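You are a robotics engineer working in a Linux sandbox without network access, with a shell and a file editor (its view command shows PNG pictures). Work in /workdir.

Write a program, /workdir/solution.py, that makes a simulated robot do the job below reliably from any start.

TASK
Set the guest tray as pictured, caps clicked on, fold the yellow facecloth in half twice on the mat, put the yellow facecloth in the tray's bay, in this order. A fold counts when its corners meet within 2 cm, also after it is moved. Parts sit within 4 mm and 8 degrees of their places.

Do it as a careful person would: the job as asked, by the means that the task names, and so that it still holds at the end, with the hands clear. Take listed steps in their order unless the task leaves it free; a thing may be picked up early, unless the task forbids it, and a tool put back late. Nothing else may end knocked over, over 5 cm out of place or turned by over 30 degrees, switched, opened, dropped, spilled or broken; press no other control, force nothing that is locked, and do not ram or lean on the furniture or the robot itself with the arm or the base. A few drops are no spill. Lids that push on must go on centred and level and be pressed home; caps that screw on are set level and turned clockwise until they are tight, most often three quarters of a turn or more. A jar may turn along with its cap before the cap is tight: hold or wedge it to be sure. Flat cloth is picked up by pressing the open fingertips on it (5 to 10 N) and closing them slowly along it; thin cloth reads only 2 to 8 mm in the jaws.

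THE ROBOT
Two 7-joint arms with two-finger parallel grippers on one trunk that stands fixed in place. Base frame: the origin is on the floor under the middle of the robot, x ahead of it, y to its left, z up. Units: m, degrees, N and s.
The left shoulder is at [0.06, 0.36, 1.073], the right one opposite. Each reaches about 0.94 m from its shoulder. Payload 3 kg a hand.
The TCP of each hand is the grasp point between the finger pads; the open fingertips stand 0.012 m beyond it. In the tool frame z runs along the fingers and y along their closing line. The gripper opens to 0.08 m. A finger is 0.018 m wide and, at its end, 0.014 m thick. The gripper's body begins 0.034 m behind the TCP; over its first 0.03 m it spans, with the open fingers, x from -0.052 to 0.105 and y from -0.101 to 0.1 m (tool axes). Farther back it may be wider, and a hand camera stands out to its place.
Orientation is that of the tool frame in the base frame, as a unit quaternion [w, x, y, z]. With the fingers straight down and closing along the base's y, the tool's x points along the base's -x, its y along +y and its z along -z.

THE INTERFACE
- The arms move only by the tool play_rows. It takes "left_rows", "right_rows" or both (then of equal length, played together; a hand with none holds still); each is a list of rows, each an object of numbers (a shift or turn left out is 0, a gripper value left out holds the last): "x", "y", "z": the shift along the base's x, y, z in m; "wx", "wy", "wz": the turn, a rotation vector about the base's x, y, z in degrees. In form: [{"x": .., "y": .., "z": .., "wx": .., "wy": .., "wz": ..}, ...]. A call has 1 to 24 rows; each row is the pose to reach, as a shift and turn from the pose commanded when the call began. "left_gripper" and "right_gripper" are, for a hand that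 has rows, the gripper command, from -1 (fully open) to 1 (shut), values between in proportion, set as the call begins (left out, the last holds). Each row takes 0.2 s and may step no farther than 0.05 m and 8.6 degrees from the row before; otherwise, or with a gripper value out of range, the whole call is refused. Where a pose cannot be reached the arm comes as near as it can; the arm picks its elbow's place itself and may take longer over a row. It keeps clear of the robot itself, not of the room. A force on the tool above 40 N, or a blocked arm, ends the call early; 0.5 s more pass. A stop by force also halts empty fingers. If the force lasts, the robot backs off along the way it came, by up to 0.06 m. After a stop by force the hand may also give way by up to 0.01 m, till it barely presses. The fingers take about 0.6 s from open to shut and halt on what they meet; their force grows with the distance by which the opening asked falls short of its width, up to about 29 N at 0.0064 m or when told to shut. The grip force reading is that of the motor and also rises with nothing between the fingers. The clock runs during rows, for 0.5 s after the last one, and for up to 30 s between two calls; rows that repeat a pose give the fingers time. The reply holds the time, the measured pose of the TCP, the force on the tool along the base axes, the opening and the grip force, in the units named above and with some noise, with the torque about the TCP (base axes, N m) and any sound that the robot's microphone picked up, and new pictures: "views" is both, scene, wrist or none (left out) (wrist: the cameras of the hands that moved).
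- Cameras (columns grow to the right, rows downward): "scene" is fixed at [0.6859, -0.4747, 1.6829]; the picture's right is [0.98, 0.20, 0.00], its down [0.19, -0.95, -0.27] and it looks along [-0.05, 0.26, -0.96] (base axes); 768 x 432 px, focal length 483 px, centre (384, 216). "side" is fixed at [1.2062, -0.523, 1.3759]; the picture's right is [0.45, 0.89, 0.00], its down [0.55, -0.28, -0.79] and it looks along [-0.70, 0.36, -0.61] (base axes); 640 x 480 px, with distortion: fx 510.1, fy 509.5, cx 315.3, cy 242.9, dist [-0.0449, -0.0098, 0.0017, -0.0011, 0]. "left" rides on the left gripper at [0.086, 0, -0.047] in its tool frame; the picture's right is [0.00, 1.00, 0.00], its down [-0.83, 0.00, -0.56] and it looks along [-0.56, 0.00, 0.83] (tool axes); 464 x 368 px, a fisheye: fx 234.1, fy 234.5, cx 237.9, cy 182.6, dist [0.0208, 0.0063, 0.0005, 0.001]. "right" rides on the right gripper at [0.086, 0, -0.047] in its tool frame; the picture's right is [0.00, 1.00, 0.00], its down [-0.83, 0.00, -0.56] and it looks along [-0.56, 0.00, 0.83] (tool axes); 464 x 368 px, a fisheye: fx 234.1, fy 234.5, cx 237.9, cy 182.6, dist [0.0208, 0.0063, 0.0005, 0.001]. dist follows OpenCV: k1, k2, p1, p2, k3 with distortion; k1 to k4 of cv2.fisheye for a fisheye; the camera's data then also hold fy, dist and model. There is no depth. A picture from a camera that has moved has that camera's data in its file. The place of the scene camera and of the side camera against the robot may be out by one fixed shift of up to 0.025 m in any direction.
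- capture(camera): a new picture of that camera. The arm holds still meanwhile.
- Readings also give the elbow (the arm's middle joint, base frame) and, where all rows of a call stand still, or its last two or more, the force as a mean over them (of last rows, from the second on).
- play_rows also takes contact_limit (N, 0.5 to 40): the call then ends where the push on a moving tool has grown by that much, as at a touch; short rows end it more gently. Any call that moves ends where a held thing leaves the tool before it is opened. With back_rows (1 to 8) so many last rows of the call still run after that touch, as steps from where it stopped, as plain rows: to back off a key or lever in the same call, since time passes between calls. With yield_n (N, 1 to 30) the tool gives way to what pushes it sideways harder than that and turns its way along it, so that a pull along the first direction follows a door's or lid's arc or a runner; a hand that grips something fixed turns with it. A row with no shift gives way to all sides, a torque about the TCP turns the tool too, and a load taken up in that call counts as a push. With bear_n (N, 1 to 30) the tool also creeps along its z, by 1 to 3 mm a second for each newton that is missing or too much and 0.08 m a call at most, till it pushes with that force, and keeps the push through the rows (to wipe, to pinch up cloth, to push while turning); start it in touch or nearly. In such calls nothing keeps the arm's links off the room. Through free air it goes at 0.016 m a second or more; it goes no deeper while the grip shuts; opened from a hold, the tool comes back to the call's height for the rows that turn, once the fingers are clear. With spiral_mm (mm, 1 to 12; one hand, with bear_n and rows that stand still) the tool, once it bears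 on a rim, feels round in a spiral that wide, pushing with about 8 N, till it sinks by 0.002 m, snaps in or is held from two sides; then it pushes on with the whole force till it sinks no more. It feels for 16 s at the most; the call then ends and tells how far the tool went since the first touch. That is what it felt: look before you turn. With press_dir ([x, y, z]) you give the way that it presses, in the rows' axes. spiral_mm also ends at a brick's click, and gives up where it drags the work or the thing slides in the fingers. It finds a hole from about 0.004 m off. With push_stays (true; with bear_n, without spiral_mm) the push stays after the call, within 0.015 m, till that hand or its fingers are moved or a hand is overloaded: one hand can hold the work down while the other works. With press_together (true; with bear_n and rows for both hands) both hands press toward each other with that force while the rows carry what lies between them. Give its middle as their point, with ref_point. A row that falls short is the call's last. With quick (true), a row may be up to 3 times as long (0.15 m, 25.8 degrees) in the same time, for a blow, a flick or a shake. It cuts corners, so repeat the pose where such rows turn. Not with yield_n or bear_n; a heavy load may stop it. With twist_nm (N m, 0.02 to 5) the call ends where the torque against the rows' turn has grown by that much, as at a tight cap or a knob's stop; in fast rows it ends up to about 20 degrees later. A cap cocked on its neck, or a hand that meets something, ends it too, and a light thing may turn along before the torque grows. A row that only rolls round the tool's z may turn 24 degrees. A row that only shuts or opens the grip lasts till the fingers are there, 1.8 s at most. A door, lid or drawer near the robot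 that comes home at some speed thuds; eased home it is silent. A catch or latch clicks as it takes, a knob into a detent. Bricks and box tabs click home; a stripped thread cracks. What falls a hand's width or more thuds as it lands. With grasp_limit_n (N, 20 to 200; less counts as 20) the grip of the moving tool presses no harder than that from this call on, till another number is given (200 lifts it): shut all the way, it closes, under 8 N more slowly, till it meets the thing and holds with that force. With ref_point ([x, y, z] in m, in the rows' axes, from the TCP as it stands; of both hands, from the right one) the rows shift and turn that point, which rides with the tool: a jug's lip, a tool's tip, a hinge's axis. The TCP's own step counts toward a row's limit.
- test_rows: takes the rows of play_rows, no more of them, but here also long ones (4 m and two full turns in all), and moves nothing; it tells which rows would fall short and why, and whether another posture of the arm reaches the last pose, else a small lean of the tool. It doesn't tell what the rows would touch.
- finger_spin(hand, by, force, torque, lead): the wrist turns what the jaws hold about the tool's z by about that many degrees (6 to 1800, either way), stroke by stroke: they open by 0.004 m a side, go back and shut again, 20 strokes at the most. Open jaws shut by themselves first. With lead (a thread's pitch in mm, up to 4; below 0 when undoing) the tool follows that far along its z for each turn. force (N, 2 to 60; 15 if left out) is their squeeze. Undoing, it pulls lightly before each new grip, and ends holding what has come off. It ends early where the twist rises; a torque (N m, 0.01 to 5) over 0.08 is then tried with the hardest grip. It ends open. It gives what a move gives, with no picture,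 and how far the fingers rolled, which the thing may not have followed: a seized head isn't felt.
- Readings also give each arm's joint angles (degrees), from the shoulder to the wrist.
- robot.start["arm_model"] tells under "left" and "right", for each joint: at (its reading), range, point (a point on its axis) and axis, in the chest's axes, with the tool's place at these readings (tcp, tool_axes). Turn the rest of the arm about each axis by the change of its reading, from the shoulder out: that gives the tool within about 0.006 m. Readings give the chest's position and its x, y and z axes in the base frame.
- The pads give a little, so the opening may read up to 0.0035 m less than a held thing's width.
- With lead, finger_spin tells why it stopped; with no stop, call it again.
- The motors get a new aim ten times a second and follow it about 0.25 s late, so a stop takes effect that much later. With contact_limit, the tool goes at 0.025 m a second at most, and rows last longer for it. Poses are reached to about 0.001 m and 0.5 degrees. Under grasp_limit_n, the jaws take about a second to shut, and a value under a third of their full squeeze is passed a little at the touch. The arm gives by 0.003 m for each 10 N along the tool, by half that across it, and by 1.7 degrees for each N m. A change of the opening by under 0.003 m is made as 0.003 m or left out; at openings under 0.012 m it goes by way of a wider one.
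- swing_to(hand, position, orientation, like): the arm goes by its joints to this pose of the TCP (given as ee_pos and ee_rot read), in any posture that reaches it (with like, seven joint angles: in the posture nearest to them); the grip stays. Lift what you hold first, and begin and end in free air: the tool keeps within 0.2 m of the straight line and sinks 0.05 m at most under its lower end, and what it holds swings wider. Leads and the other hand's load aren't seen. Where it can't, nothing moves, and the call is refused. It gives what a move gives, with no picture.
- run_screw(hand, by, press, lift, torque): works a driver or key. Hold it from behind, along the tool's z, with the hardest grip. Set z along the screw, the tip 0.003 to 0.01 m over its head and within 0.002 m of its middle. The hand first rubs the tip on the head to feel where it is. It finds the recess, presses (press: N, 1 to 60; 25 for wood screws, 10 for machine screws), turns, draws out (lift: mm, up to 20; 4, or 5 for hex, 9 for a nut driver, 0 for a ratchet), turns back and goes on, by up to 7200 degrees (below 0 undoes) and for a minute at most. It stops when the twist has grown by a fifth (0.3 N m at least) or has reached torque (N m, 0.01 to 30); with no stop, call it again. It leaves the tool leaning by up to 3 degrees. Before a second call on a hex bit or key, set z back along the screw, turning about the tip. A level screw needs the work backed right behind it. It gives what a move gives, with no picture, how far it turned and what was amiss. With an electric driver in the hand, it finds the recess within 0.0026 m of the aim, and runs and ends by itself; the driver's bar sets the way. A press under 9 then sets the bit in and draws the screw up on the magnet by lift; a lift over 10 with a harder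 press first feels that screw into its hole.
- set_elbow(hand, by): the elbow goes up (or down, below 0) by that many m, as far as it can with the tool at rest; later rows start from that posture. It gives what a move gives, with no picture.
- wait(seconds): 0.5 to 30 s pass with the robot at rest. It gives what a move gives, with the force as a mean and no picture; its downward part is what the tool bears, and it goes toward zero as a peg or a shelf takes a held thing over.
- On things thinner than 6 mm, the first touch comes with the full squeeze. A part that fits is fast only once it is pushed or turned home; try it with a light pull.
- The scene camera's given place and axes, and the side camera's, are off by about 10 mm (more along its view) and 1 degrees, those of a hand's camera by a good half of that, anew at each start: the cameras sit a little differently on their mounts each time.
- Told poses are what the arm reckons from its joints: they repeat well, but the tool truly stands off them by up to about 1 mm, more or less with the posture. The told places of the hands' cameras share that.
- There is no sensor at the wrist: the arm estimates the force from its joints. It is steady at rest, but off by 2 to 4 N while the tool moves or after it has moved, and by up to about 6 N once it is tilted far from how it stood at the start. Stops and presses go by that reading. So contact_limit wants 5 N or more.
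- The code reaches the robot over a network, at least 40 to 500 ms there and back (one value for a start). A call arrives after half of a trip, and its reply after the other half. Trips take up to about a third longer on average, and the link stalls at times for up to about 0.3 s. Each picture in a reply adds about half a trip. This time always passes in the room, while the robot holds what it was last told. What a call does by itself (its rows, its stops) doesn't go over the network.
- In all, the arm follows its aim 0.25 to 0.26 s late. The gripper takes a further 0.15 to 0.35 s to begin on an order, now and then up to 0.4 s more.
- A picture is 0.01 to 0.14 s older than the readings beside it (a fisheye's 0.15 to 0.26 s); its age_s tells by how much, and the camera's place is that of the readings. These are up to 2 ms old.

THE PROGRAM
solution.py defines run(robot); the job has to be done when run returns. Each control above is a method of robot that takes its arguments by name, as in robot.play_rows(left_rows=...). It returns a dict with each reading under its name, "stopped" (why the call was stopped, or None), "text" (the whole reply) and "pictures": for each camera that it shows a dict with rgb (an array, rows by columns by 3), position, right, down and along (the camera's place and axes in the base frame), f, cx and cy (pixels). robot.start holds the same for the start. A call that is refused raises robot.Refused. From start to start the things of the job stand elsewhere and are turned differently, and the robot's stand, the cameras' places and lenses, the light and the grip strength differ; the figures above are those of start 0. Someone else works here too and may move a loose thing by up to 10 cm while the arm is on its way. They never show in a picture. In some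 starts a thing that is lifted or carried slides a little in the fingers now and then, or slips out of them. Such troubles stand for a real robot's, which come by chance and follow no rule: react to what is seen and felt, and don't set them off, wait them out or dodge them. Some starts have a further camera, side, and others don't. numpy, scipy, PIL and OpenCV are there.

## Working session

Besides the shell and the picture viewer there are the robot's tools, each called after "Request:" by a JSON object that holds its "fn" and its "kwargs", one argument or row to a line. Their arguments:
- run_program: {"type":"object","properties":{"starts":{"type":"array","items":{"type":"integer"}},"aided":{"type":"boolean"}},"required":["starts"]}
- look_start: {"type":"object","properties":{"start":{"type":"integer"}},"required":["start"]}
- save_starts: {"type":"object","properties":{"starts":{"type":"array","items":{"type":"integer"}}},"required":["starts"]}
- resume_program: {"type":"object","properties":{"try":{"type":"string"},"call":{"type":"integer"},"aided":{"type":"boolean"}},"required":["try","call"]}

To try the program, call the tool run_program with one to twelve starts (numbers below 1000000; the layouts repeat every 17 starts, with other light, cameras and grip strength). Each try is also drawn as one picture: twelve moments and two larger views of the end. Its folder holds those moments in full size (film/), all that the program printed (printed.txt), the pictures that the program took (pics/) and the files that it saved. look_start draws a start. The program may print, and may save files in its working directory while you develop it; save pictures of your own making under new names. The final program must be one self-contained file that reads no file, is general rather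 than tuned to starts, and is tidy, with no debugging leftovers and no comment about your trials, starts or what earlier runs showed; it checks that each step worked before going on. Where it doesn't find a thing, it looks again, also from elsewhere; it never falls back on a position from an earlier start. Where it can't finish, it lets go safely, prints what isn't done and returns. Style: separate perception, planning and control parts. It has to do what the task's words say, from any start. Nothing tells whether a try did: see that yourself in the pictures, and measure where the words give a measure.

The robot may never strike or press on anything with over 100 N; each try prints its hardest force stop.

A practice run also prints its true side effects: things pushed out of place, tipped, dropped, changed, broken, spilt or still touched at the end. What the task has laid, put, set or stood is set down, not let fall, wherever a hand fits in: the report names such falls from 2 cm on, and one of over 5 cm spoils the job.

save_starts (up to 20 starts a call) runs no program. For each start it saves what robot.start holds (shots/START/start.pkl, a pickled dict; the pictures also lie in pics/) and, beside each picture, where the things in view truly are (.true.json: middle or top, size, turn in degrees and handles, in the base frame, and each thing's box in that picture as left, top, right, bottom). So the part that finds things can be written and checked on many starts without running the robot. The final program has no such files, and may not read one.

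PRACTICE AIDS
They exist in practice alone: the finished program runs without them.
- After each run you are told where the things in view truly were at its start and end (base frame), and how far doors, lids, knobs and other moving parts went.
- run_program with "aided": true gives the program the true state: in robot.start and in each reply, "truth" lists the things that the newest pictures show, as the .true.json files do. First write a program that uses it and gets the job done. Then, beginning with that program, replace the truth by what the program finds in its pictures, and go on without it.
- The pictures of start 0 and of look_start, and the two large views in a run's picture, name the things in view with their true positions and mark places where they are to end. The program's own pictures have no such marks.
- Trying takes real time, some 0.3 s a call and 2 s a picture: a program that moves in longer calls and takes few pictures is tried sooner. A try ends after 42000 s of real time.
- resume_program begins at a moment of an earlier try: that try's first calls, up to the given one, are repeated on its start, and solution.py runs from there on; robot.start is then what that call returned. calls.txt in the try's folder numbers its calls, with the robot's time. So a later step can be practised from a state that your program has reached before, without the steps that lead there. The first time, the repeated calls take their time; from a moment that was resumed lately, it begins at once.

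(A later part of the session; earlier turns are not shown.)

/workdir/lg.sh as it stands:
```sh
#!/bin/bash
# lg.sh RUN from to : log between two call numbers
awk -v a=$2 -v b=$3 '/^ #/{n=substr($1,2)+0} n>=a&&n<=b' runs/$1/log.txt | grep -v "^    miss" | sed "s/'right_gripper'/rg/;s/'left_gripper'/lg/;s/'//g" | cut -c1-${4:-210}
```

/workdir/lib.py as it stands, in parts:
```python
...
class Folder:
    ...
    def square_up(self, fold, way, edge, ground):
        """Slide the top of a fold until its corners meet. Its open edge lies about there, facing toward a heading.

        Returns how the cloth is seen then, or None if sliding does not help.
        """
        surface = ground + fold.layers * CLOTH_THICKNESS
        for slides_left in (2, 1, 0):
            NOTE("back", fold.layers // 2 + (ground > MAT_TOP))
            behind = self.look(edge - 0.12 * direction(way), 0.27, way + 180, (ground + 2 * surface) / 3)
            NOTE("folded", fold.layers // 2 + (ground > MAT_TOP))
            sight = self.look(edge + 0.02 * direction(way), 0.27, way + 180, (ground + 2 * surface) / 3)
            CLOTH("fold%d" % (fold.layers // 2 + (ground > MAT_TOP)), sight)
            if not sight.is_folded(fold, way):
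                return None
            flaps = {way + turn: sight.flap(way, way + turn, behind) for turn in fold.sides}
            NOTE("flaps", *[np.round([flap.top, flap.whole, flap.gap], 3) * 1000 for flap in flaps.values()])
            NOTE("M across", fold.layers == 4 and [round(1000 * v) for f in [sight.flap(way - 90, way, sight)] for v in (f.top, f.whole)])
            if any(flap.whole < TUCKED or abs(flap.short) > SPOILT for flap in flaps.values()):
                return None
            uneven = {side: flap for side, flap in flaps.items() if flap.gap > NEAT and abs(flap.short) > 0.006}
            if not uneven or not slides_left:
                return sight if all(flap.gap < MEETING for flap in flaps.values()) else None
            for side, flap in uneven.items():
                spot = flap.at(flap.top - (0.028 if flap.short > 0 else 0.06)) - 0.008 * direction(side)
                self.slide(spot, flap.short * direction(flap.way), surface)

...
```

Request:
{"fn": "run_program", "kwargs": {
  "starts": [0,1,2,3,7,8,9,10,12,13,14,16],
  "aided": true
}}

```text
start 0: the program ran to its end; ended at 2144 s after 882 calls; force stops 4, the hardest at 142 N; side effects: none; picture: runs/040_start0/film.png
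truly, at the start (base frame, m): soap dish middle [0.908, -0.235, 0.749], turned -1.0 degrees; soap rest middle [0.868, -0.304, 0.746], turned 9.0 degrees; guest soap middle [0.785, -0.288, 0.749], turned 75.0 degrees; cotton pot middle [0.824, -0.214, 0.763], turned -2.0 degrees; pot lid middle [0.716, -0.33, 0.749], turned -91.0 degrees; shampoo bottle middle [0.661, -0.209, 0.78], turned 4.0 degrees; lotion bottle middle [0.709, -0.258, 0.78], turned 7.0 degrees; shower gel bottle middle [0.71, -0.208, 0.78], turned 11.0 degrees; bath oil bottle middle [0.597, -0.219, 0.78], turned -13.0 degrees; bottle cap middle [0.565, -0.337, 0.748], turned 169.0 degrees; bottle cap middle [0.66, -0.311, 0.748], turned 43.0 degrees; bottle cap middle [0.614, -0.274, 0.748], turned -103.0 degrees; bottle cap middle [0.665, -0.265, 0.748], turned 0.0 degrees; yellow facecloth middle [0.431, -0.164, 0.771], its own corners [[0.386, -0.255, 0.753], [0.436, -0.189, 0.746], [0.484, -0.079, 0.812], [0.371, -0.232, 0.766]], 22% lying open; mat top [0.415, -0.164, 0.743], turned 0.0 degrees; tray's bay top [0.685, -0.084, 0.748], turned 0.0 degrees
truly, at the end (base frame, m): soap dish middle [0.818, -0.123, 0.757], turned 0.0 degrees; soap rest middle [0.817, -0.123, 0.758], turned 180.0 degrees; guest soap middle [0.817, -0.125, 0.773], turned 179.0 degrees; cotton pot middle [0.901, -0.124, 0.771], turned 58.0 degrees; pot lid middle [0.902, -0.124, 0.796], turned -47.0 degrees; shampoo bottle middle [0.793, -0.033, 0.788], turned 78.0 degrees; lotion bottle middle [0.835, -0.033, 0.788], turned 104.0 degrees; shower gel bottle middle [0.875, -0.033, 0.788], turned -35.0 degrees; bath oil bottle middle [0.916, -0.033, 0.788], turned -70.0 degrees; bottle cap middle [0.793, -0.033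, 0.825], turned 155.0 degrees; bottle cap middle [0.835, -0.033, 0.825], turned -47.0 degrees; bottle cap middle [0.875, -0.033, 0.825], turned -133.0 degrees; bottle cap middle [0.916, -0.033, 0.825], turned -29.0 degrees; yellow facecloth middle [0.331, -0.255, 0.756], its own corners [[0.253, -0.31, 0.748], [0.274, -0.319, 0.751], [0.285, -0.305, 0.746], [0.256, -0.297, 0.77]], 29% lying open; mat top [0.415, -0.164, 0.743], turned 0.0 degrees; tray's bay top [0.685, -0.084, 0.748], turned 0.0 degrees
Stopped: the cloth is not folded and in the bay.
Not done: fold the facecloth and put it in the bay.

start 1: the program ran to its end; ended at 1546 s after 629 calls; force stops 1, the hardest at 40 N; side effects: none; picture: runs/040_start1/film.png
truly, at the start (base frame, m): soap dish middle [0.916, -0.172, 0.749], turned -9.0 degrees; soap rest middle [0.934, -0.256, 0.746], turned -64.0 degrees; guest soap middle [0.855, -0.261, 0.749], turned 109.0 degrees; cotton pot middle [0.837, -0.192, 0.763], turned 2.0 degrees; pot lid middle [0.76, -0.238, 0.749], turned 2.0 degrees; shampoo bottle middle [0.662, -0.165, 0.78], turned 179.0 degrees; lotion bottle middle [0.717, -0.167, 0.78], turned 4.0 degrees; shower gel bottle middle [0.766, -0.16, 0.78], turned -1.0 degrees; bath oil bottle middle [0.61, -0.183, 0.78], turned -10.0 degrees; bottle cap middle [0.611, -0.236, 0.748], turned -6.0 degrees; bottle cap middle [0.612, -0.289, 0.748], turned 44.0 degrees; bottle cap middle [0.661, -0.263, 0.748], turned 104.0 degrees; bottle cap middle [0.676, -0.216, 0.748], turned -1.0 degrees; yellow facecloth middle [0.384, -0.094, 0.77], its own corners [[0.31, -0.173, 0.752], [0.38, -0.127, 0.746], [0.474, -0.008, 0.764], [0.31, -0.131, 0.767]], 23% lying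 open; mat top [0.415, -0.114, 0.743], turned 0.0 degrees; tray's bay top [0.685, -0.034, 0.748], turned 0.0 degrees
truly, at the end (base frame, m): soap dish middle [0.816, -0.075, 0.757], turned 1.0 degrees; soap rest middle [0.816, -0.076, 0.758], turned 1.0 degrees; guest soap middle [0.818, -0.075, 0.773], turned -180.0 degrees; cotton pot middle [0.898, -0.074, 0.771], turned 15.0 degrees; pot lid middle [0.899, -0.073, 0.796], turned 32.0 degrees; shampoo bottle middle [0.791, 0.016, 0.788], turned -135.0 degrees; lotion bottle middle [0.832, 0.016, 0.788], turned -42.0 degrees; shower gel bottle middle [0.872, 0.017, 0.788], turned -61.0 degrees; bath oil bottle middle [0.913, 0.017, 0.788], turned -70.0 degrees; bottle cap middle [0.791, 0.016, 0.825], turned 40.0 degrees; bottle cap middle [0.832, 0.016, 0.825], turned 18.0 degrees; bottle cap middle [0.872, 0.017, 0.825], turned 74.0 degrees; bottle cap middle [0.913, 0.017, 0.825], turned -153.0 degrees; yellow facecloth middle [0.68, -0.033, 0.761], its own corners [[0.615, 0.015, 0.751], [0.627, 0.035, 0.765], [0.611, 0.022, 0.761], [0.614, 0.012, 0.757]], 28% lying open; mat top [0.415, -0.114, 0.743], turned 0.0 degrees; tray's bay top [0.682, -0.035, 0.748], turned 0.0 degrees
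The tray is set and the folded facecloth lies in its bay.

start 2: the program ran to its end; ended at 926 s after 439 calls; force stops 1, the hardest at 40 N; side effects: none; picture: runs/040_start2/film.png
truly, at the start (base frame, m): soap dish middle [0.933, -0.212, 0.749], turned 1.0 degrees; soap rest middle [0.923, -0.331, 0.746], turned 133.0 degrees; guest soap middle [0.846, -0.291, 0.749], turned 87.0 degrees; cotton pot middle [0.83, -0.217, 0.763], turned -48.0 degrees; pot lid middle [0.756, -0.333, 0.749], turned 65.0 degrees; shampoo bottle middle [0.698, -0.212, 0.78], turned -1.0 degrees; lotion bottle middle [0.731, -0.265, 0.78], turned 115.0 degrees; shower gel bottle middle [0.746, -0.214, 0.78], turned -3.0 degrees; bath oil bottle middle [0.61, -0.211, 0.78], turned 8.0 degrees; bottle cap middle [0.602, -0.348, 0.748], turned 26.0 degrees; bottle cap middle [0.696, -0.342, 0.748], turned -13.0 degrees; bottle cap middle [0.63, -0.276, 0.748], turned 36.0 degrees; bottle cap middle [0.682, -0.286, 0.748], turned 125.0 degrees; yellow facecloth middle [0.457, -0.126, 0.766], its own corners [[0.394, -0.201, 0.753], [0.457, -0.144, 0.746], [0.599, -0.134, 0.766], [0.376, -0.173, 0.761]], 31% lying open; mat top [0.415, -0.164, 0.743], turned 0.0 degrees; tray's bay top [0.685, -0.084, 0.748], turned 0.0 degrees
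truly, at the end (base frame, m): soap dish middle [0.816, -0.125, 0.757], turned 0.0 degrees; soap rest middle [0.816, -0.126, 0.758], turned -180.0 degrees; guest soap middle [0.815, -0.126, 0.773], turned -180.0 degrees; cotton pot middle [0.899, -0.123, 0.771], turned -15.0 degrees; pot lid middle [0.899, -0.124, 0.796], turned 111.0 degrees; shampoo bottle middle [0.792, -0.034, 0.788], turned 88.0 degrees; lotion bottle middle [0.832, -0.034, 0.788], turned 54.0 degrees; shower gel bottle middle [0.873, -0.033, 0.788], turned -62.0 degrees; bath oil bottle middle [0.913, -0.033, 0.788], turned -53.0 degrees; bottle cap middle [0.792, -0.034, 0.825], turned 131.0 degrees; bottle cap middle [0.832, -0.034, 0.825], turned 31.0 degrees; bottle cap middle [0.873, -0.033, 0.825], turned 37.0 degrees; bottle cap middle [0.913, -0.033, 0.825], turned 108.0 degrees; yellow facecloth middle [0.677, -0.088, 0.762], its own corners [[0.622, -0.035, 0.751], [0.62, -0.021, 0.767], [0.601, -0.036, 0.763], [0.609, -0.04, 0.757]], 27% lying open; mat top [0.415, -0.164, 0.743], turned 0.0 degrees; tray's bay top [0.683, -0.085, 0.748], turned 0.0 degrees
The tray is set and the folded facecloth lies in its bay.

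start 3: the program ran to its end; ended at 1105 s after 513 calls; force stops 2, the hardest at 40 N; side effects: none; picture: runs/040_start3/film.png
truly, at the start (base frame, m): soap dish middle [0.785, -0.522, 0.749], turned -44.0 degrees; soap rest middle [0.737, -0.594, 0.746], turned -69.0 degrees; guest soap middle [0.668, -0.521, 0.749], turned -111.0 degrees; cotton pot middle [0.701, -0.444, 0.763], turned -42.0 degrees; pot lid middle [0.615, -0.469, 0.749], turned -46.0 degrees; shampoo bottle middle [0.57, -0.332, 0.78], turned -26.0 degrees; lotion bottle middle [0.578, -0.514, 0.78], turned 15.0 degrees; shower gel bottle middle [0.625, -0.381, 0.78], turned 12.0 degrees; bath oil bottle middle [0.543, -0.278, 0.78], turned 112.0 degrees; bottle cap middle [0.546, -0.464, 0.748], turned 38.0 degrees; bottle cap middle [0.556, -0.409, 0.748], turned 10.0 degrees; bottle cap middle [0.523, -0.371, 0.748], turned 15.0 degrees; bottle cap middle [0.453, -0.363, 0.748], turned -175.0 degrees; yellow facecloth middle [0.491, -0.085, 0.767], its own corners [[0.397, -0.123, 0.752], [0.478, -0.105, 0.746], [0.609, -0.163, 0.757], [0.404, -0.081, 0.766]], 29% lying open; mat top [0.46, -0.126, 0.743], turned -45.0 degrees; tray's bay top [0.708, -0.26, 0.748], turned -45.0 degrees
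truly, at the end (base frame, m): soap dish middle [0.773, -0.382, 0.757], turned -45.0 degrees; soap rest middle [0.773, -0.383, 0.758], turned -45.0 degrees; guest soap middle [0.773, -0.381, 0.773], turned -45.0 degrees; cotton pot middle [0.833, -0.44, 0.771], turned -28.0 degrees; pot lid middle [0.833, -0.439, 0.796], turned -18.0 degrees; shampoo bottle middle [0.819, -0.3, 0.788], turned -39.0 degrees; lotion bottle middle [0.848, -0.329, 0.788], turned 122.0 degrees; shower gel bottle middle [0.877, -0.357, 0.788], turned 102.0 degrees; bath oil bottle middle [0.905, -0.386, 0.788], turned 123.0 degrees; bottle cap middle [0.819, -0.3, 0.825], turned 117.0 degrees; bottle cap middle [0.848, -0.329, 0.825], turned 117.0 degrees; bottle cap middle [0.877, -0.357, 0.825], turned 74.0 degrees; bottle cap middle [0.905, -0.386, 0.825], turned -112.0 degrees; yellow facecloth middle [0.411, -0.111, 0.749], its own corners [[0.45, 0.02, 0.758], [0.278, -0.168, 0.756], [0.283, -0.155, 0.75], [0.47, 0.02, 0.746]], 53% lying open; mat top [0.46, -0.126, 0.743], turned -45.0 degrees; tray's bay top [0.706, -0.259, 0.748], turned -45.0 degrees
Stopped: the cloth is not folded and in the bay.
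Not done: fold the facecloth and put it in the bay.

start 7: the program ran to its end; ended at 1062 s after 493 calls; force stops 1, the hardest at 40 N; side effects: none; picture: runs/040_start7/film.png
truly, at the start (base frame, m): soap dish middle [0.927, -0.186, 0.749], turned 8.0 degrees; soap rest middle [0.918, -0.256, 0.746], turned -8.0 degrees; guest soap middle [0.831, -0.278, 0.749], turned 89.0 degrees; cotton pot middle [0.83, -0.194, 0.763], turned -12.0 degrees; pot lid middle [0.742, -0.232, 0.749], turned -174.0 degrees; shampoo bottle middle [0.645, -0.166, 0.78], turned 20.0 degrees; lotion bottle middle [0.734, -0.159, 0.78], turned 1.0 degrees; shower gel bottle middle [0.913, -0.318, 0.78], turned 134.0 degrees; bath oil bottle middle [0.587, -0.2, 0.78], turned -5.0 degrees; bottle cap middle [0.637, -0.233, 0.748], turned 42.0 degrees; bottle cap middle [0.742, -0.301, 0.748], turned 41.0 degrees; bottle cap middle [0.556, -0.288, 0.748], turned -52.0 degrees; bottle cap middle [0.686, -0.263, 0.748], turned 98.0 degrees; yellow facecloth middle [0.416, -0.127, 0.766], its own corners [[0.391, -0.224, 0.754], [0.424, -0.148, 0.746], [0.547, -0.079, 0.774], [0.363, -0.201, 0.757]], 30% lying open; mat top [0.415, -0.114, 0.743], turned 0.0 degrees; tray's bay top [0.685, -0.034, 0.748], turned 0.0 degrees
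truly, at the end (base frame, m): soap dish middle [0.816, -0.074, 0.757], turned -180.0 degrees; soap rest middle [0.816, -0.074, 0.758], turned 0.0 degrees; guest soap middle [0.818, -0.074, 0.773], turned -180.0 degrees; cotton pot middle [0.9, -0.072, 0.771], turned 17.0 degrees; pot lid middle [0.9, -0.072, 0.796], turned -144.0 degrees; shampoo bottle middle [0.793, 0.017, 0.788], turned 53.0 degrees; lotion bottle middle [0.833, 0.016, 0.788], turned -61.0 degrees; shower gel bottle middle [0.874, 0.017, 0.788], turned 45.0 degrees; bath oil bottle middle [0.915, 0.018, 0.788], turned -65.0 degrees; bottle cap middle [0.793, 0.017, 0.825], turned 162.0 degrees; bottle cap middle [0.833, 0.016, 0.825], turned 23.0 degrees; bottle cap middle [0.874, 0.017, 0.825], turned -76.0 degrees; bottle cap middle [0.915, 0.018, 0.825], turned 56.0 degrees; yellow facecloth middle [0.672, -0.036, 0.762], its own corners [[0.612, 0.011, 0.751], [0.612, 0.031, 0.765], [0.61, 0.03, 0.76], [0.603, 0.007, 0.757]], 27% lying open; mat top [0.415, -0.114, 0.743], turned 0.0 degrees; tray's bay top [0.683, -0.034, 0.748], turned 0.0 degrees
The tray is set and the folded facecloth lies in its bay.

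start 8: the program ran to its end; ended at 2151 s after 1047 calls; force stops 14, the hardest at 150 N; side effects: none; picture: runs/040_start8/film.png
truly, at the start (base frame, m): soap dish middle [0.907, -0.134, 0.749], turned -1.0 degrees; soap rest middle [0.908, -0.224, 0.746], turned -84.0 degrees; guest soap middle [0.831, -0.225, 0.749], turned 119.0 degrees; cotton pot middle [0.804, -0.12, 0.763], turned 24.0 degrees; pot lid middle [0.732, -0.173, 0.749], turned 171.0 degrees; shampoo bottle middle [0.645, -0.113, 0.78], turned 8.0 degrees; lotion bottle middle [0.742, -0.108, 0.78], turned 13.0 degrees; shower gel bottle middle [0.741, -0.242, 0.78], turned -7.0 degrees; bath oil bottle middle [0.595, -0.103, 0.78], turned 1.0 degrees; bottle cap middle [0.583, -0.243, 0.748], turned 132.0 degrees; bottle cap middle [0.668, -0.178, 0.748], turned -15.0 degrees; bottle cap middle [0.584, -0.17, 0.748], turned 151.0 degrees; bottle cap middle [0.67, -0.232, 0.748], turned -81.0 degrees; yellow facecloth middle [0.386, -0.041, 0.765], its own corners [[0.3, -0.092, 0.752], [0.378, -0.061, 0.746], [0.521, -0.095, 0.764], [0.295, -0.06, 0.759]], 31% lying open; mat top [0.415, -0.064, 0.743], turned 0.0 degrees; tray's bay top [0.685, 0.016, 0.748], turned 0.0 degrees
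truly, at the end (base frame, m): soap dish middle [0.681, 0.014, 0.757], turned -1.0 degrees; soap rest middle [0.908, -0.224, 0.746], turned -84.0 degrees; guest soap middle [0.831, -0.225, 0.749], turned 119.0 degrees; cotton pot middle [0.898, -0.025, 0.771], turned 38.0 degrees; pot lid middle [0.898, -0.026, 0.796], turned -174.0 degrees; shampoo bottle middle [0.791, 0.065, 0.788], turned 69.0 degrees; lotion bottle middle [0.959, 0.082, 0.755], turned -166.0 degrees; shower gel bottle middle [0.873, 0.065, 0.788], turned 28.0 degrees; bath oil bottle middle [0.914, 0.065, 0.788], turned -59.0 degrees; bottle cap middle [0.791, 0.065, 0.825], turned 165.0 degrees; bottle cap middle [0.668, -0.178, 0.748], turned -15.0 degrees; bottle cap middle [0.873, 0.065, 0.825], turned -133.0 degrees; bottle cap middle [0.914, 0.065, 0.825], turned -112.0 degrees; yellow facecloth middle [0.418, -0.084, 0.746], its own corners [[0.551, -0.208, 0.746], [0.294, -0.214, 0.752], [0.283, 0.036, 0.757], [0.536, 0.048, 0.746]], 100% lying open; mat top [0.415, -0.064, 0.743], turned 0.0 degrees; tray's bay top [0.682, 0.015, 0.748], turned 0.0 degrees
Stopped: the cloth would not lie flat.
Not done: put the pink bottle in its place; put the pink cap in its place; put the soap dish in its place; put the soap rest in its place; put the soap in its place; fold the facecloth and put it in the bay.

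start 9: the program ran to its end; ended at 1318 s after 639 calls; force stops 0; side effects: none; picture: runs/040_start9/film.png
truly, at the start (base frame, m): soap dish middle [0.819, -0.462, 0.749], turned -41.0 degrees; soap rest middle [0.785, -0.536, 0.746], turned -25.0 degrees; guest soap middle [0.726, -0.433, 0.749], turned 52.0 degrees; cotton pot middle [0.785, -0.378, 0.763], turned -48.0 degrees; pot lid middle [0.67, -0.383, 0.749], turned -51.0 degrees; shampoo bottle middle [0.653, -0.245, 0.78], turned -59.0 degrees; lotion bottle middle [0.612, -0.344, 0.78], turned -114.0 degrees; shower gel bottle middle [0.699, -0.278, 0.78], turned -42.0 degrees; bath oil bottle middle [0.658, -0.312, 0.78], turned -54.0 degrees; bottle cap middle [0.58, -0.289, 0.748], turned -26.0 degrees; bottle cap middle [0.523, -0.321, 0.748], turned -112.0 degrees; bottle cap middle [0.562, -0.364, 0.748], turned -154.0 degrees; bottle cap middle [0.683, -0.472, 0.748], turned 129.0 degrees; yellow facecloth middle [0.478, -0.055, 0.765], its own corners [[0.387, -0.092, 0.755], [0.467, -0.075, 0.746], [0.606, -0.125, 0.758], [0.385, -0.063, 0.759]], 32% lying open; mat top [0.531, -0.056, 0.743], turned -45.0 degrees; tray's bay top [0.778, -0.19, 0.748], turned -45.0 degrees
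truly, at the end (base frame, m): soap dish middle [0.84, -0.312, 0.757], turned -46.0 degrees; soap rest middle [0.841, -0.312, 0.758], turned -45.0 degrees; guest soap middle [0.84, -0.311, 0.773], turned 134.0 degrees; cotton pot middle [0.898, -0.371, 0.771], turned -50.0 degrees; pot lid middle [0.898, -0.371, 0.796], turned -38.0 degrees; shampoo bottle middle [0.888, -0.231, 0.788], turned -90.0 degrees; lotion bottle middle [0.915, -0.26, 0.788], turned -23.0 degrees; shower gel bottle middle [0.945, -0.29, 0.788], turned 49.0 degrees; bath oil bottle middle [0.973, -0.318, 0.788], turned -48.0 degrees; bottle cap middle [0.888, -0.231, 0.825], turned -17.0 degrees; bottle cap middle [0.915, -0.26, 0.825], turned -93.0 degrees; bottle cap middle [0.945, -0.29, 0.825], turned -91.0 degrees; bottle cap middle [0.973, -0.318, 0.825], turned -153.0 degrees; yellow facecloth middle [0.766, -0.177, 0.762], its own corners [[0.763, -0.096, 0.758], [0.765, -0.093, 0.752], [0.785, -0.096, 0.769], [0.759, -0.09, 0.763]], 27% lying open; mat top [0.531, -0.056, 0.743], turned -45.0 degrees; tray's bay top [0.775, -0.188, 0.748], turned -45.0 degrees
The tray is set and the folded facecloth lies in its bay.

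start 10: the program ran to its end; ended at 1371 s after 604 calls; force stops 0; side effects: none; picture: runs/040_start10/film.png
truly, at the start (base frame, m): soap dish middle [0.785, -0.54, 0.749], turned -28.0 degrees; soap rest middle [0.709, -0.569, 0.746], turned -51.0 degrees; guest soap middle [0.65, -0.53, 0.749], turned 49.0 degrees; cotton pot middle [0.708, -0.468, 0.763], turned -50.0 degrees; pot lid middle [0.607, -0.436, 0.749], turned -140.0 degrees; shampoo bottle middle [0.671, -0.412, 0.78], turned -172.0 degrees; lotion bottle middle [0.589, -0.36, 0.78], turned 161.0 degrees; shower gel bottle middle [0.526, -0.41, 0.78], turned 56.0 degrees; bath oil bottle middle [0.522, -0.312, 0.78], turned -43.0 degrees; bottle cap middle [0.497, -0.358, 0.748], turned -68.0 degrees; bottle cap middle [0.464, -0.403, 0.748], turned -127.0 degrees; bottle cap middle [0.583, -0.492, 0.748], turned -13.0 degrees; bottle cap middle [0.433, -0.373, 0.748], turned 131.0 degrees; yellow facecloth middle [0.483, -0.068, 0.77], its own corners [[0.386, -0.066, 0.753], [0.464, -0.079, 0.746], [0.552, -0.185, 0.766], [0.406, -0.038, 0.755]], 27% lying open; mat top [0.46, -0.126, 0.743], turned -45.0 degrees; tray's bay top [0.708, -0.26, 0.748], turned -45.0 degrees
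truly, at the end (base frame, m): soap dish middle [0.775, -0.38, 0.757], turned -44.0 degrees; soap rest middle [0.775, -0.379, 0.758], turned -44.0 degrees; guest soap middle [0.774, -0.381, 0.773], turned 135.0 degrees; cotton pot middle [0.834, -0.438, 0.771], turned -34.0 degrees; pot lid middle [0.835, -0.437, 0.796], turned -109.0 degrees; shampoo bottle middle [0.821, -0.299, 0.788], turned -171.0 degrees; lotion bottle middle [0.85, -0.328, 0.788], turned -108.0 degrees; shower gel bottle middle [0.879, -0.355, 0.788], turned 104.0 degrees; bath oil bottle middle [0.908, -0.383, 0.788], turned 46.0 degrees; bottle cap middle [0.821, -0.299, 0.825], turned -8.0 degrees; bottle cap middle [0.85, -0.328, 0.825], turned -5.0 degrees; bottle cap middle [0.879, -0.355, 0.825], turned 61.0 degrees; bottle cap middle [0.908, -0.383, 0.825], turned -173.0 degrees; yellow facecloth middle [0.709, -0.261, 0.762], its own corners [[0.693, -0.183, 0.751], [0.715, -0.175, 0.766], [0.695, -0.171, 0.759], [0.704, -0.19, 0.757]], 28% lying open; mat top [0.46, -0.126, 0.743], turned -45.0 degrees; tray's bay top [0.707, -0.259, 0.748], turned -44.0 degrees
The tray is set and the folded facecloth lies in its bay.

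start 12: the program ran to its end; ended at 1801 s after 811 calls; force stops 0; side effects: none; picture: runs/040_start12/film.png
truly, at the start (base frame, m): soap dish middle [0.848, -0.473, 0.749], turned -42.0 degrees; soap rest middle [0.792, -0.531, 0.746], turned 59.0 degrees; guest soap middle [0.708, -0.455, 0.749], turned 44.0 degrees; cotton pot middle [0.795, -0.394, 0.763], turned -36.0 degrees; pot lid middle [0.654, -0.411, 0.749], turned -40.0 degrees; shampoo bottle middle [0.679, -0.277, 0.78], turned -71.0 degrees; lotion bottle middle [0.605, -0.356, 0.78], turned -52.0 degrees; shower gel bottle middle [0.738, -0.36, 0.78], turned -112.0 degrees; bath oil bottle middle [0.643, -0.227, 0.78], turned -51.0 degrees; bottle cap middle [0.73, -0.502, 0.748], turned 173.0 degrees; bottle cap middle [0.508, -0.288, 0.748], turned -154.0 degrees; bottle cap middle [0.604, -0.283, 0.748], turned -38.0 degrees; bottle cap middle [0.542, -0.322, 0.748], turned 73.0 degrees; yellow facecloth middle [0.553, -0.014, 0.765], its own corners [[0.454, -0.014, 0.753], [0.535, -0.028, 0.746], [0.646, -0.125, 0.749], [0.464, 0.011, 0.766]], 31% lying open; mat top [0.531, -0.056, 0.743], turned -45.0 degrees; tray's bay top [0.778, -0.19, 0.748], turned -45.0 degrees
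truly, at the end (base frame, m): soap dish middle [0.844, -0.308, 0.757], turned -44.0 degrees; soap rest middle [0.845, -0.309, 0.758], turned 136.0 degrees; guest soap middle [0.845, -0.306, 0.773], turned 136.0 degrees; cotton pot middle [0.904, -0.364, 0.771], turned -33.0 degrees; pot lid middle [0.904, -0.364, 0.796], turned 94.0 degrees; shampoo bottle middle [0.89, -0.225, 0.788], turned -70.0 degrees; lotion bottle middle [0.919, -0.254, 0.788], turned 38.0 degrees; shower gel bottle middle [0.948, -0.282, 0.788], turned 8.0 degrees; bath oil bottle middle [0.978, -0.311, 0.788], turned 27.0 degrees; bottle cap middle [0.89, -0.225, 0.825], turned -172.0 degrees; bottle cap middle [0.919, -0.254, 0.825], turned -138.0 degrees; bottle cap middle [0.948, -0.282, 0.825], turned 6.0 degrees; bottle cap middle [0.978, -0.311, 0.825], turned 134.0 degrees; yellow facecloth middle [0.466, -0.035, 0.75], its own corners [[0.336, -0.078, 0.75], [0.336, -0.092, 0.757], [0.509, 0.093, 0.768], [0.524, 0.099, 0.752]], 52% lying open; mat top [0.531, -0.056, 0.743], turned -45.0 degrees; tray's bay top [0.776, -0.186, 0.748], turned -44.0 degrees
Stopped: the cloth is not folded and in the bay.
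Not done: fold the facecloth and put it in the bay.

start 13: the program ran to its end; ended at 1267 s after 577 calls; force stops 1, the hardest at 40 N; side effects: none; picture: runs/040_start13/film.png
truly, at the start (base frame, m): soap dish middle [0.866, -0.468, 0.749], turned -54.0 degrees; soap rest middle [0.823, -0.522, 0.746], turned -49.0 degrees; guest soap middle [0.726, -0.448, 0.749], turned 145.0 degrees; cotton pot middle [0.792, -0.395, 0.763], turned -139.0 degrees; pot lid middle [0.701, -0.333, 0.749], turned 101.0 degrees; shampoo bottle middle [0.646, -0.25, 0.78], turned -51.0 degrees; lotion bottle middle [0.798, -0.616, 0.78], turned 112.0 degrees; shower gel bottle middle [0.571, -0.292, 0.78], turned -10.0 degrees; bath oil bottle middle [0.496, -0.298, 0.78], turned -167.0 degrees; bottle cap middle [0.563, -0.361, 0.748], turned 44.0 degrees; bottle cap middle [0.611, -0.336, 0.748], turned 144.0 degrees; bottle cap middle [0.65, -0.446, 0.748], turned -52.0 degrees; bottle cap middle [0.63, -0.386, 0.748], turned -73.0 degrees; yellow facecloth middle [0.51, -0.086, 0.766], its own corners [[0.41, -0.091, 0.757], [0.492, -0.101, 0.746], [0.613, -0.194, 0.757], [0.423, -0.063, 0.765]], 30% lying open; mat top [0.531, -0.056, 0.743], turned -45.0 degrees; tray's bay top [0.778, -0.19, 0.748], turned -45.0 degrees
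truly, at the end (base frame, m): soap dish middle [0.843, -0.31, 0.757], turned 135.0 degrees; soap rest middle [0.843, -0.309, 0.758], turned 135.0 degrees; guest soap middle [0.844, -0.312, 0.773], turned 134.0 degrees; cotton pot middle [0.902, -0.37, 0.771], turned -138.0 degrees; pot lid middle [0.903, -0.37, 0.796], turned 116.0 degrees; shampoo bottle middle [0.89, -0.23, 0.788], turned -36.0 degrees; lotion bottle middle [0.917, -0.259, 0.788], turned -142.0 degrees; shower gel bottle middle [0.947, -0.288, 0.788], turned 63.0 degrees; bath oil bottle middle [0.975, -0.316, 0.788], turned -170.0 degrees; bottle cap middle [0.89, -0.23, 0.825], turned 104.0 degrees; bottle cap middle [0.917, -0.259, 0.825], turned -173.0 degrees; bottle cap middle [0.947, -0.288, 0.825], turned -6.0 degrees; bottle cap middle [0.975, -0.316, 0.825], turned -12.0 degrees; yellow facecloth middle [0.481, -0.048, 0.75], its own corners [[0.511, 0.079, 0.754], [0.533, 0.089, 0.748], [0.354, -0.092, 0.746], [0.354, -0.117, 0.762]], 53% lying open; mat top [0.531, -0.056, 0.743], turned -45.0 degrees; tray's bay top [0.776, -0.188, 0.748], turned -45.0 degrees
Stopped: the cloth is not folded and in the bay.
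Not done: fold the facecloth and put it in the bay.

start 14: the program ran to its end; ended at 1077 s after 524 calls; force stops 4, the hardest at 101 N; side effects: none; picture: runs/040_start14/film.png
truly, at the start (base frame, m): soap dish middle [0.922, -0.179, 0.749], turned -9.0 degrees; soap rest middle [0.89, -0.277, 0.746], turned -49.0 degrees; guest soap middle [0.821, -0.259, 0.749], turned 91.0 degrees; cotton pot middle [0.833, -0.178, 0.763], turned -9.0 degrees; pot lid middle [0.757, -0.259, 0.749], turned -147.0 degrees; shampoo bottle middle [0.649, -0.161, 0.78], turned -6.0 degrees; lotion bottle middle [0.715, -0.164, 0.78], turned 2.0 degrees; shower gel bottle middle [0.769, -0.17, 0.78], turned 2.0 degrees; bath oil bottle middle [0.601, -0.212, 0.78], turned 106.0 degrees; bottle cap middle [0.688, -0.308, 0.748], turned 108.0 degrees; bottle cap middle [0.69, -0.264, 0.748], turned 153.0 degrees; bottle cap middle [0.621, -0.265, 0.748], turned -63.0 degrees; bottle cap middle [0.682, -0.211, 0.748], turned 14.0 degrees; yellow facecloth middle [0.401, -0.152, 0.766], its own corners [[0.332, -0.226, 0.757], [0.399, -0.176, 0.746], [0.544, -0.165, 0.759], [0.323, -0.193, 0.761]], 29% lying open; mat top [0.415, -0.114, 0.743], turned 0.0 degrees; tray's bay top [0.685, -0.034, 0.748], turned 0.0 degrees
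truly, at the end (base frame, m): soap dish middle [0.816, -0.074, 0.757], turned 0.0 degrees; soap rest middle [0.816, -0.074, 0.758], turned -1.0 degrees; guest soap middle [0.816, -0.074, 0.773], turned 179.0 degrees; cotton pot middle [0.9, -0.074, 0.771], turned 37.0 degrees; pot lid middle [0.9, -0.074, 0.796], turned -118.0 degrees; shampoo bottle middle [0.792, 0.016, 0.788], turned 39.0 degrees; lotion bottle middle [0.833, 0.017, 0.788], turned -45.0 degrees; shower gel bottle middle [0.874, 0.016, 0.788], turned -164.0 degrees; bath oil bottle middle [0.915, 0.016, 0.788], turned 46.0 degrees; bottle cap middle [0.792, 0.016, 0.825], turned 94.0 degrees; bottle cap middle [0.833, 0.017, 0.825], turned 134.0 degrees; bottle cap middle [0.874, 0.016, 0.825], turned -94.0 degrees; bottle cap middle [0.915, 0.016, 0.825], turned -16.0 degrees; yellow facecloth middle [0.683, -0.032, 0.761], its own corners [[0.625, 0.03, 0.751], [0.632, 0.03, 0.769], [0.618, 0.022, 0.765], [0.621, 0.025, 0.759]], 26% lying open; mat top [0.415, -0.114, 0.743], turned 0.0 degrees; tray's bay top [0.683, -0.035, 0.748], turned 0.0 degrees
The tray is set and the folded facecloth lies in its bay.

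start 16: the program ran to its end; ended at 1157 s after 529 calls; force stops 1, the hardest at 40 N; side effects: none; picture: runs/040_start16/film.png
truly, at the start (base frame, m): soap dish middle [0.841, -0.445, 0.749], turned -54.0 degrees; soap rest middle [0.773, -0.48, 0.746], turned -47.0 degrees; guest soap middle [0.714, -0.427, 0.749], turned 39.0 degrees; cotton pot middle [0.764, -0.367, 0.763], turned -56.0 degrees; pot lid middle [0.657, -0.335, 0.749], turned 127.0 degrees; shampoo bottle middle [0.665, -0.256, 0.78], turned -45.0 degrees; lotion bottle middle [0.714, -0.294, 0.78], turned -48.0 degrees; shower gel bottle middle [0.734, -0.539, 0.78], turned 77.0 degrees; bath oil bottle middle [0.599, -0.228, 0.78], turned -58.0 degrees; bottle cap middle [0.651, -0.409, 0.748], turned 38.0 degrees; bottle cap middle [0.607, -0.296, 0.748], turned 146.0 degrees; bottle cap middle [0.574, -0.341, 0.748], turned -127.0 degrees; bottle cap middle [0.447, -0.237, 0.748], turned -4.0 degrees; yellow facecloth middle [0.501, -0.046, 0.766], its own corners [[0.402, -0.074, 0.755], [0.486, -0.066, 0.746], [0.622, -0.131, 0.768], [0.41, -0.041, 0.766]], 30% lying open; mat top [0.531, -0.056, 0.743], turned -45.0 degrees; tray's bay top [0.778, -0.19, 0.748], turned -45.0 degrees
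truly, at the end (base frame, m): soap dish middle [0.844, -0.308, 0.757], turned -45.0 degrees; soap rest middle [0.844, -0.309, 0.758], turned -45.0 degrees; guest soap middle [0.845, -0.309, 0.773], turned 135.0 degrees; cotton pot middle [0.903, -0.367, 0.771], turned -13.0 degrees; pot lid middle [0.904, -0.368, 0.796], turned 141.0 degrees; shampoo bottle middle [0.89, -0.228, 0.788], turned 16.0 degrees; lotion bottle middle [0.918, -0.256, 0.788], turned 40.0 degrees; shower gel bottle middle [0.947, -0.285, 0.788], turned -177.0 degrees; bath oil bottle middle [0.773, -0.364, 0.755], turned -79.0 degrees; bottle cap middle [0.89, -0.228, 0.825], turned 117.0 degrees; bottle cap middle [0.918, -0.256, 0.825], turned -110.0 degrees; bottle cap middle [0.947, -0.285, 0.825], turned -64.0 degrees; bottle cap middle [0.447, -0.25, 0.748], turned 2.0 degrees; yellow facecloth middle [0.778, -0.185, 0.761], its own corners [[0.784, -0.102, 0.77], [0.771, -0.098, 0.762], [0.773, -0.103, 0.757], [0.773, -0.103, 0.751]], 27% lying open; mat top [0.531, -0.056, 0.743], turned -45.0 degrees; tray's bay top [0.777, -0.187, 0.748], turned -45.0 degrees
Not done: put the orange bottle in its place; put the orange cap in its place.
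```

```bash
cd /workdir; python cs.py 40 | sed 's/<M across False>//g; s/Stopped.*//; s/^Not done.*//; s/The tray is set.*/OK/; s/M across/X/g; s/<in bay[^>]*>//' | grep -v '^$' | cut -c1-230
```

```text
040_start0 t=2144 <M INJECT pink bottle 0.045> <M tumbled pink bottle 0.9600 [0.297 0.052 0.015] 89> <M find ([257, 44, 15], 89) true [257, 44, 15] 90 #100> [lost@#115] <M tumbled pink bottle 0.9100 [0.323 0.018 0.016] 90> <M find
   round t920: 27 41 60 56 68 67 64 54 [41N@#501] 74 [41N@#515] [58N@#522] 78 [58N@#537] [142N@#544] 86 [142N@#561] 100 
    F1 a0.54 [[7, -8], [7, 11]] [118 131 13] [129 129 10]  w8.2 
    F2 a0.26 u[9, 11, 3] v[9, -2, 9] max 13 [126 137 15] <X [127, 132]> 
    F3 a0.27 u[4, 7, -10] v[9, 1, -1] max 17 [117 137 20] <X [130, 135]> 
    F3 a0.28 u[10, 17, 1] v[10, 3, 0] max 17 [126 145 23] <X [132, 137]> 
   round t1555: 34 29 57 [142N@#674] 105 [49N@#689] 
    F1 a0.54 [[3, -7], [16, 1]] [125 130 7] [118 134 16]  
    F1 a0.53 [[3, -7], [-9, -2]] [124 129 5] [125 131 8]  w12.5 
    F2 a0.28 u[-10, 6, -24] v[-3, 10, -1] max 31 [108 140 32] <X [118, 130]> 
    F2 a0.29 u[11, 29, 0] v[4, 16, 2] max 33 [126 154 32] <X [120, 132]> 
   round t1800: 31 41 46 [142N@#777] 58 46 [142N@#816] 101 
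    F1 a0.54 [[10, 3], [21, 13]] [128 128 8] [133 134 19]  
    F1 a0.54 [[10, 3], [14, 8]] [125 130 7] [127 129 8]  w5.1 
    F2 a0.29 u[-11, 0, -25] v[-32, -12, -25] max 35 [116 135 19] <X [142, 147]> 
    F2 a0.29 u[5, 14, -8] v[-32, -11, -29] max 32 
040_start1 t=1546 <M tumbled pink cap 0.9800 [ 0.178 -0.099 -0.   ] 1> <M find ([178, -99, 9], 0) true [178, -99, 8] 0 #157> <M INJECT orange cap 0.10499999999999997> <M tumbled orange cap 0.9900 [0.276 0.05  0.012] 89> <M find ([
   round t1068: 33 45 45 41 45 48 [40N@#531] [43N@#535] 95 105 
    F1 a0.54 [[-10, 6], [13, 12]] [121 131 10] [133 133 18]  
    F1 a0.52 [[-9, 4], [-3, 7]] [122 131 9] [125 131 8]  w6.9 
    F2 a0.27 u[6, 6, -10] v[4, -3, -9] max 20 [122 139 17] <X [132, 137]> 
    F3 a0.27 u[1, 4, -12] v[3, -7, -20] max 26 [116 131 15] <X [136, 141]>  OK
040_start2 t=925 [40N@#47] [40N@#77] [40N@#89] [40N@#101] [40N@#102] [40N@#115] [40N@#127] [40N@#141] [40N@#154] [40N@#167] [40N@#199] [40N@#221] [40N@#222] [40N@#235] [40N@#247] [40N@#259] 
   round t581: 26 47 69 68 [40N@#342] 101 [40N@#360] 104 
    F1 a0.54 [[-10, 5], [19, 13]] [124 133 9] [134 136 22]  
    F1 a0.52 [[-9, 3], [4, 7]] [127 132 11] [129 130 11]  w6.7 
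    F2 a0.27 u[4, 4, -13] v[3, -3, -7] max 19 [121 136 15] <X [131, 136]> 
    F3 a0.27 u[5, 8, -11] v[3, -2, -15] max 24 [116 133 17] <X [135, 140]> 
    F3 a0.28 u[13, 21, 2] v[5, 1, -14] max 24 [123 138 15] <X [135, 140]>  OK
040_start3 t=1104 <M INJECT orange bottle 0.045> <M tumbled orange bottle 0.9700 [0.287 0.058 0.014] 90> <M find ([252, 38, 15], 90) true [250, 39, 15] 90 #128> <M tumbled orange bottle 0.8800 [ 0.384  0.081 -0.003] 0> <M find ([3
   round t633: 28 [40N@#315] 38 41 [40N@#348] [40N@#352] 81 103 
    F1 a0.53 [[-8, 12], [17, 12]] 
   round t862: 54 104 
    F1 a0.53 [[-9, 10], [17, 15]] [126 132 10] [128 133 13]  <no fold plan False> 
   round t957: 54 59 [40N@#480] 104 
    F1 a0.53 [[-6, 13], [14, 14]] [124 131 7] [130 131 13]  <no fold plan False> 
040_start7 t=1062 <M INJECT orange cap 0.05999999999999999> <M tumbled orange cap 0.8700 [0.265 0.047 0.017] 179> <M find ([265, 47, 9], 179) true [265, 46, 8] 180 #195> <M tumbled orange cap 0.9800 [0.286 0.024 0.012] 91> <M find
   round t773: 22 45 [40N@#388] 73 [40N@#410] 102 
    F1 a0.54 [[-7, 8], [21, 14]] [124 130 6] [134 135 21]  
    F1 a0.52 [[-6, 7], [4, 11]] [125 130 7] [123 128 5]  w8.3 
    F2 a0.28 u[7, -9, -16] v[3, -13, -13] max 28 [121 136 15] <X [135, 140]> 
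    F3 a0.27 u[0, -13, -20] v[4, -17, -20] max 31 [113 133 20] <X [134, 139]> 
    F3 a0.28 u[9, 2, 0] v[4, -19, -20] max 25 [125 130 7] <X [139, 144]>  OK
040_start8 t=2150 [lost@#45] <M INJECT pink bottle 0.08999999999999997> <M tumbled pink bottle 0.9600 [0.278 0.047 0.016] 90> <M find ([239, 58, 16], 90) true [239, 58, 15] 90 #118> [lost@#222] <M tumbled soap dish 1.0000 [-0.071 
   round t892: 22 53 71 102 <flat but no fold False> w0.0 w6.7 51 81 105 <flat but no fold False> w0.0/4.1 w6.8 103 <flat but no fold False> w0.0/4.7 w13.0 105 <flat but no fold False> w0.0/4.9 w8.6 104 <flat but no fold False> w0
040_start9 t=1317 <M INJECT orange bottle 0.045> <M tumbled orange bottle 0.8600 [0.291 0.054 0.015] 89> <M find ([252, 43, 16], 89) true [253, 42, 15] 90 #127> <M tumbled orange bottle 0.7600 [ 0.379  0.    -0.001] 0> <M find ([3
   round t639: 26 28 26 46 90 92 103 
    F1 a0.53 [[-4, 4], [10, 9]] [125 130 7] [131 131 14]  <no fold plan False> 
   round t932: 55 103 <flat but no fold False> w4.1/0.0 w4.1 106 
    F1 a0.53 [[-3, 6], [-5, 9]] [128 128 8] [126 131 9]  <no fold plan False> 
   round t1087: 54 95 104 
    F1 a0.53 [[-3, 0], [0, 7]] [124 131 7] [122 129 7]  w6.5 
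    F2 a0.27 u[2, 6, -11] v[2, -4, -7] max 17 [123 142 19] <X [131, 136]> 
    F3 a0.27 u[-13, -11, -43] v[2, 0, -15] max 45 [108 145 37] <X [115, 123]> 
    F3 a0.27 u[0, 7, -16] v[3, 2, -12] max 26 [121 140 19] <X [130, 135]>  OK
040_start10 t=1370 <M INJECT cream bottle 0.045> <M tumbled cream bottle 0.8300 [0.278 0.072 0.015] 90> <M find ([245, 49, 15], 90) true [245, 48, 15] 90 #124> <M tumbled cream bottle 0.7900 [ 0.394  0.082 -0.002] 1> <M find ([394
   round t678: 27 40 41 43 43 41 41 40 101 
    F1 a0.52 [[-4, 8], [5, 12]] [123 131 8] [126 131 9]  <no fold plan False> 
   round t1060: 53 56 52 104 
    F1 a0.52 [[-4, 2], [8, 8]] [124 129 5] [125 130 7]  w7.3 
    F2 a0.29 u[-32, -30, -9] v[8, 6, 3] max 32 [143 148 43] <X [130, 135]> 
    F2 a0.27 u[-9, 7, -5] v[-2, -9, -3] max 17 [117 132 15] <X [73, 132]> 
    F3 a0.26 u[-12, 7, -10] v[-3, -10, -22] max 24 [117 130 13] <X [131, 138]>  OK
040_start12 t=1801 <M tumbled pot lid 0.8800 [ 0.389 -0.149  0.025] 177> <M find ([390, -148, 16], 177) true [390, -148, 9] 0 #244> <M tumbled pot lid 0.2100 [0.062 0.078 0.027] 17> <M tumbled pot lid 0.1800 [0.118 0.062 0.043] 42
   round t689: 23 [lost@#326] 28 51 43 53 73 103 
    F1 a0.52 [[-3, 9], [10, 14]] [124 129 5] [127 132 11]  w5.1 
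    F2 a0.28 u[-6, 8, -25] v[-2, -10, -8] max 33 [114 141 27] <X [133, 138]> 
    F2 a0.29 u[1, 18, -13] v[0, -7, -8] max 31 [120 147 27] <X [133, 140]> 
    F2 a0.29 u[21, 4, -8] v[-5, 2, -8] max 29 [124 149 25] <X [135, 142]> 
   round t1042: 31 41 50 57 64 59 62 80 76 74 [lost@#665] 74 58 78 101 
    F1 a0.52 [[-3, 4], [-1, 12]] [122 129 7] [124 129 5]  <no fold plan False> 
   round t1647: 53 57 103 
    F1 a0.53 [[-9, 10], [6, 15]] [117 131 14] [126 131 9]  <no fold plan False> 
040_start13 t=1267 <M INJECT orange bottle 0.045> <M tumbled orange bottle 0.9500 [0.289 0.071 0.015] 90> <M find ([264, 40, 15], 90) true [264, 39, 15] 90 #126> <M tumbled orange bottle 0.8700 [ 0.204 -0.116 -0.002] 0> <M find ([
   round t685: 30 54 56 [40N@#360] [40N@#364] 90 [40N@#384] 104 
    F1 a0.53 [[-10, 11], [18, 16]] [121 131 10] [133 134 19]  
    F1 a0.51 [[-9, 10], [4, 14]] [121 131 10] [129 129 10]  <no fold plan False> 
   round t931: 53 [40N@#440] 60 [40N@#459] 105 
    F1 a0.51 [[-8, 8], [6, 12]] [122 131 9] [127 132 11]  <no fold plan False> 
   round t1069: 53 57 [40N@#522] 102 [40N@#545] 100 
    F1 a0.51 [[-17, 18], [8, 22]] 
040_start14 t=1077 <M INJECT cream bottle 0.045> <M tumbled cream bottle 0.8700 [0.286 0.061 0.015] 90> <M find ([247, 49, 15], 90) true [248, 48, 15] 90 #114> <M tumbled cream bottle 0.8500 [ 0.342 -0.081 -0.002] 0> <M find ([342
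   round t682: 26 24 50 97 [50N@#407] 105 [101N@#426] 
    F1 a0.53 [[0, 10], [12, 8]] [127 132 11] [127 132 11]  <no fold plan False> 
   round t897: 54 [62N@#452] 104 [58N@#473] 
    F1 a0.54 [[-16, 8], [13, 20]] [124 132 8] [132 133 17]  
    F1 a0.53 [[-15, 6], [3, 14]] [124 131 7] [128 128 8]  w7.4 
    F2 a0.26 u[6, 7, -7] v[5, 4, -3] max 15 [122 137 15] <X [126, 131]> 
    F3 a0.26 u[4, 7, -7] v[5, 8, 0] max 16 [118 133 15] <X [129, 134]>  OK
040_start16 t=1157 [40N@#74] [40N@#87] [40N@#100] <M INJECT orange bottle 0.045> <M tumbled orange bottle 0.9800 [0.283 0.068 0.015] 90> <M find ([261, 35, 15], 90) true [261, 33, 15] 90 #125> <M no move orange bottle> <M tumbled 
   round t658: 26 48 [40N@#332] 50 95 [40N@#370] 101 
    F1 a0.52 [[-8, 2], [3, 13]] [121 131 10] [125 130 7]  <no fold plan False> 
   round t871: 53 57 53 [40N@#455] 103 
    F1 a0.52 [[-7, 2], [2, 11]] [121 131 10] [125 130 7]  w10.8 
    F2 a0.26 u[0, 5, -8] v[2, 2, 0] max 13 [123 138 15] <X [124, 129]> 
    F3 a0.26 u[0, 5, -12] v[0, -3, -10] max 18 [120 137 17] <X [130, 135]> 
    F3 a0.26 u[0, 5, -7] v[0, -3, -9] max 13 [124 137 13] <X [132, 137]>  Not done: put the orange bottle in its place; put the orange cap in its place.
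```

```bash
cd /workdir && ./lg.sh runs/040_start0 540 546 330 | grep -v miss; ./lg.sh runs/040_start14 423 427 330| grep -v miss; grep -n "STOP" runs/040_start8/log.txt | grep -v "changed by as much" | cut -c1-330 | head -8
```

```text
82: #45 n=17 t=89.0 {'contact_limit': 20} r [0.4494, 0.0139, 0.7781] F[0.2, 2.1, 0.2] w0.0 g20 STOP stopped in row 8 (right hand): the held thing left the tool; the commanded pose is now the measured one stopped in row 8 (right hand): the held thing left the tool; the commanded pose is now the measured one
487: #222 n=4 t=460.0  r [0.3448, 0.0123, 0.7872] F[1.5, 0.9, -0.3] w39.8 g0 STOP stopped in row 4 (right hand): the held thing left the tool; the commanded pose is now the measured one stopped in row 4 (right hand): the held thing left the tool; the commanded pose is now the measured one
1634: #689 swing_to t=1405.5 {'hand': 'left', 'position': [0.603380753088818, 0.445072658196561, 0.99], 'orientation': [np.float64(0.0), np.float64(-0.07799243431841967), np.float64(0.9969539508869438), np.float64(0.0)], 'like': [-8.898096296102096, 10, 0, 120, 0, 50, np.float64(0.04826387480818539)]} l [0.3955, 0.2908, 0.9957] 
1705: #716 swing_to t=1462.0 {'hand': 'left', 'position': [0.6031728473446144, 0.4463901493663735, 0.99], 'orientation': [np.float64(0.0), np.float64(-0.07800189403435996), np.float64(0.9969532108013156), np.float64(0.0)], 'like': [-9.037043231717604, 10, 0, 120, 0, 50, np.float64(-0.08959574478944887)]} l [0.4301, 0.3435, 0.995
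1773: #741 swing_to t=1515.9 {'hand': 'left', 'position': [0.603453451218158, 0.44460701128791363, 0.99], 'orientation': [np.float64(0.0), np.float64(-0.07600718551923075), np.float64(0.9971072699310968), np.float64(0.0)], 'like': [-8.849000305433776, 10, 0, 120, 0, 50, np.float64(-0.13081034054999563)]} l [0.4781, 0.3586, 0.988
1841: #766 swing_to t=1571.2 {'hand': 'left', 'position': [0.603392675535851, 0.44509647153846715, 0.99], 'orientation': [np.float64(0.0), np.float64(-0.0779962957383613), np.float64(0.9969536487977232), np.float64(0.0)], 'like': [-8.89006302285145, 10, 0, 120, 0, 50, np.float64(0.05674098620983159)]} l [0.4691, 0.3283, 0.9771] 
1909: #791 swing_to t=1621.9 {'hand': 'left', 'position': [0.6037036268959675, 0.4430841316166568, 0.99], 'orientation': [np.float64(0.0), np.float64(-0.07700140184219159), np.float64(0.9970309845307403), np.float64(0.0)], 'like': [-8.677941148252586, 10, 0, 120, 0, 50, np.float64(0.15451249796080901)]} l [0.3599, 0.2834, 0.9856
1977: #816 swing_to t=1673.2 {'hand': 'left', 'position': [0.6032118416401125, 0.44551165261898124, 0.99], 'orientation': [np.float64(0.0), np.float64(-0.07700064621938787), np.float64(0.997031042887731), np.float64(0.0)], 'like': [-8.944388184697317, 10, 0, 120, 0, 50, np.float64(-0.11202138432313014)]} l [0.391, 0.3248, 1.0066awk: fatal: cannot open file `runs/runs/040_start0/log.txt' for reading: No such file or directory
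awk: fatal: cannot open file `runs/runs/040_start14/log.txt' for reading: No such file or directory
```

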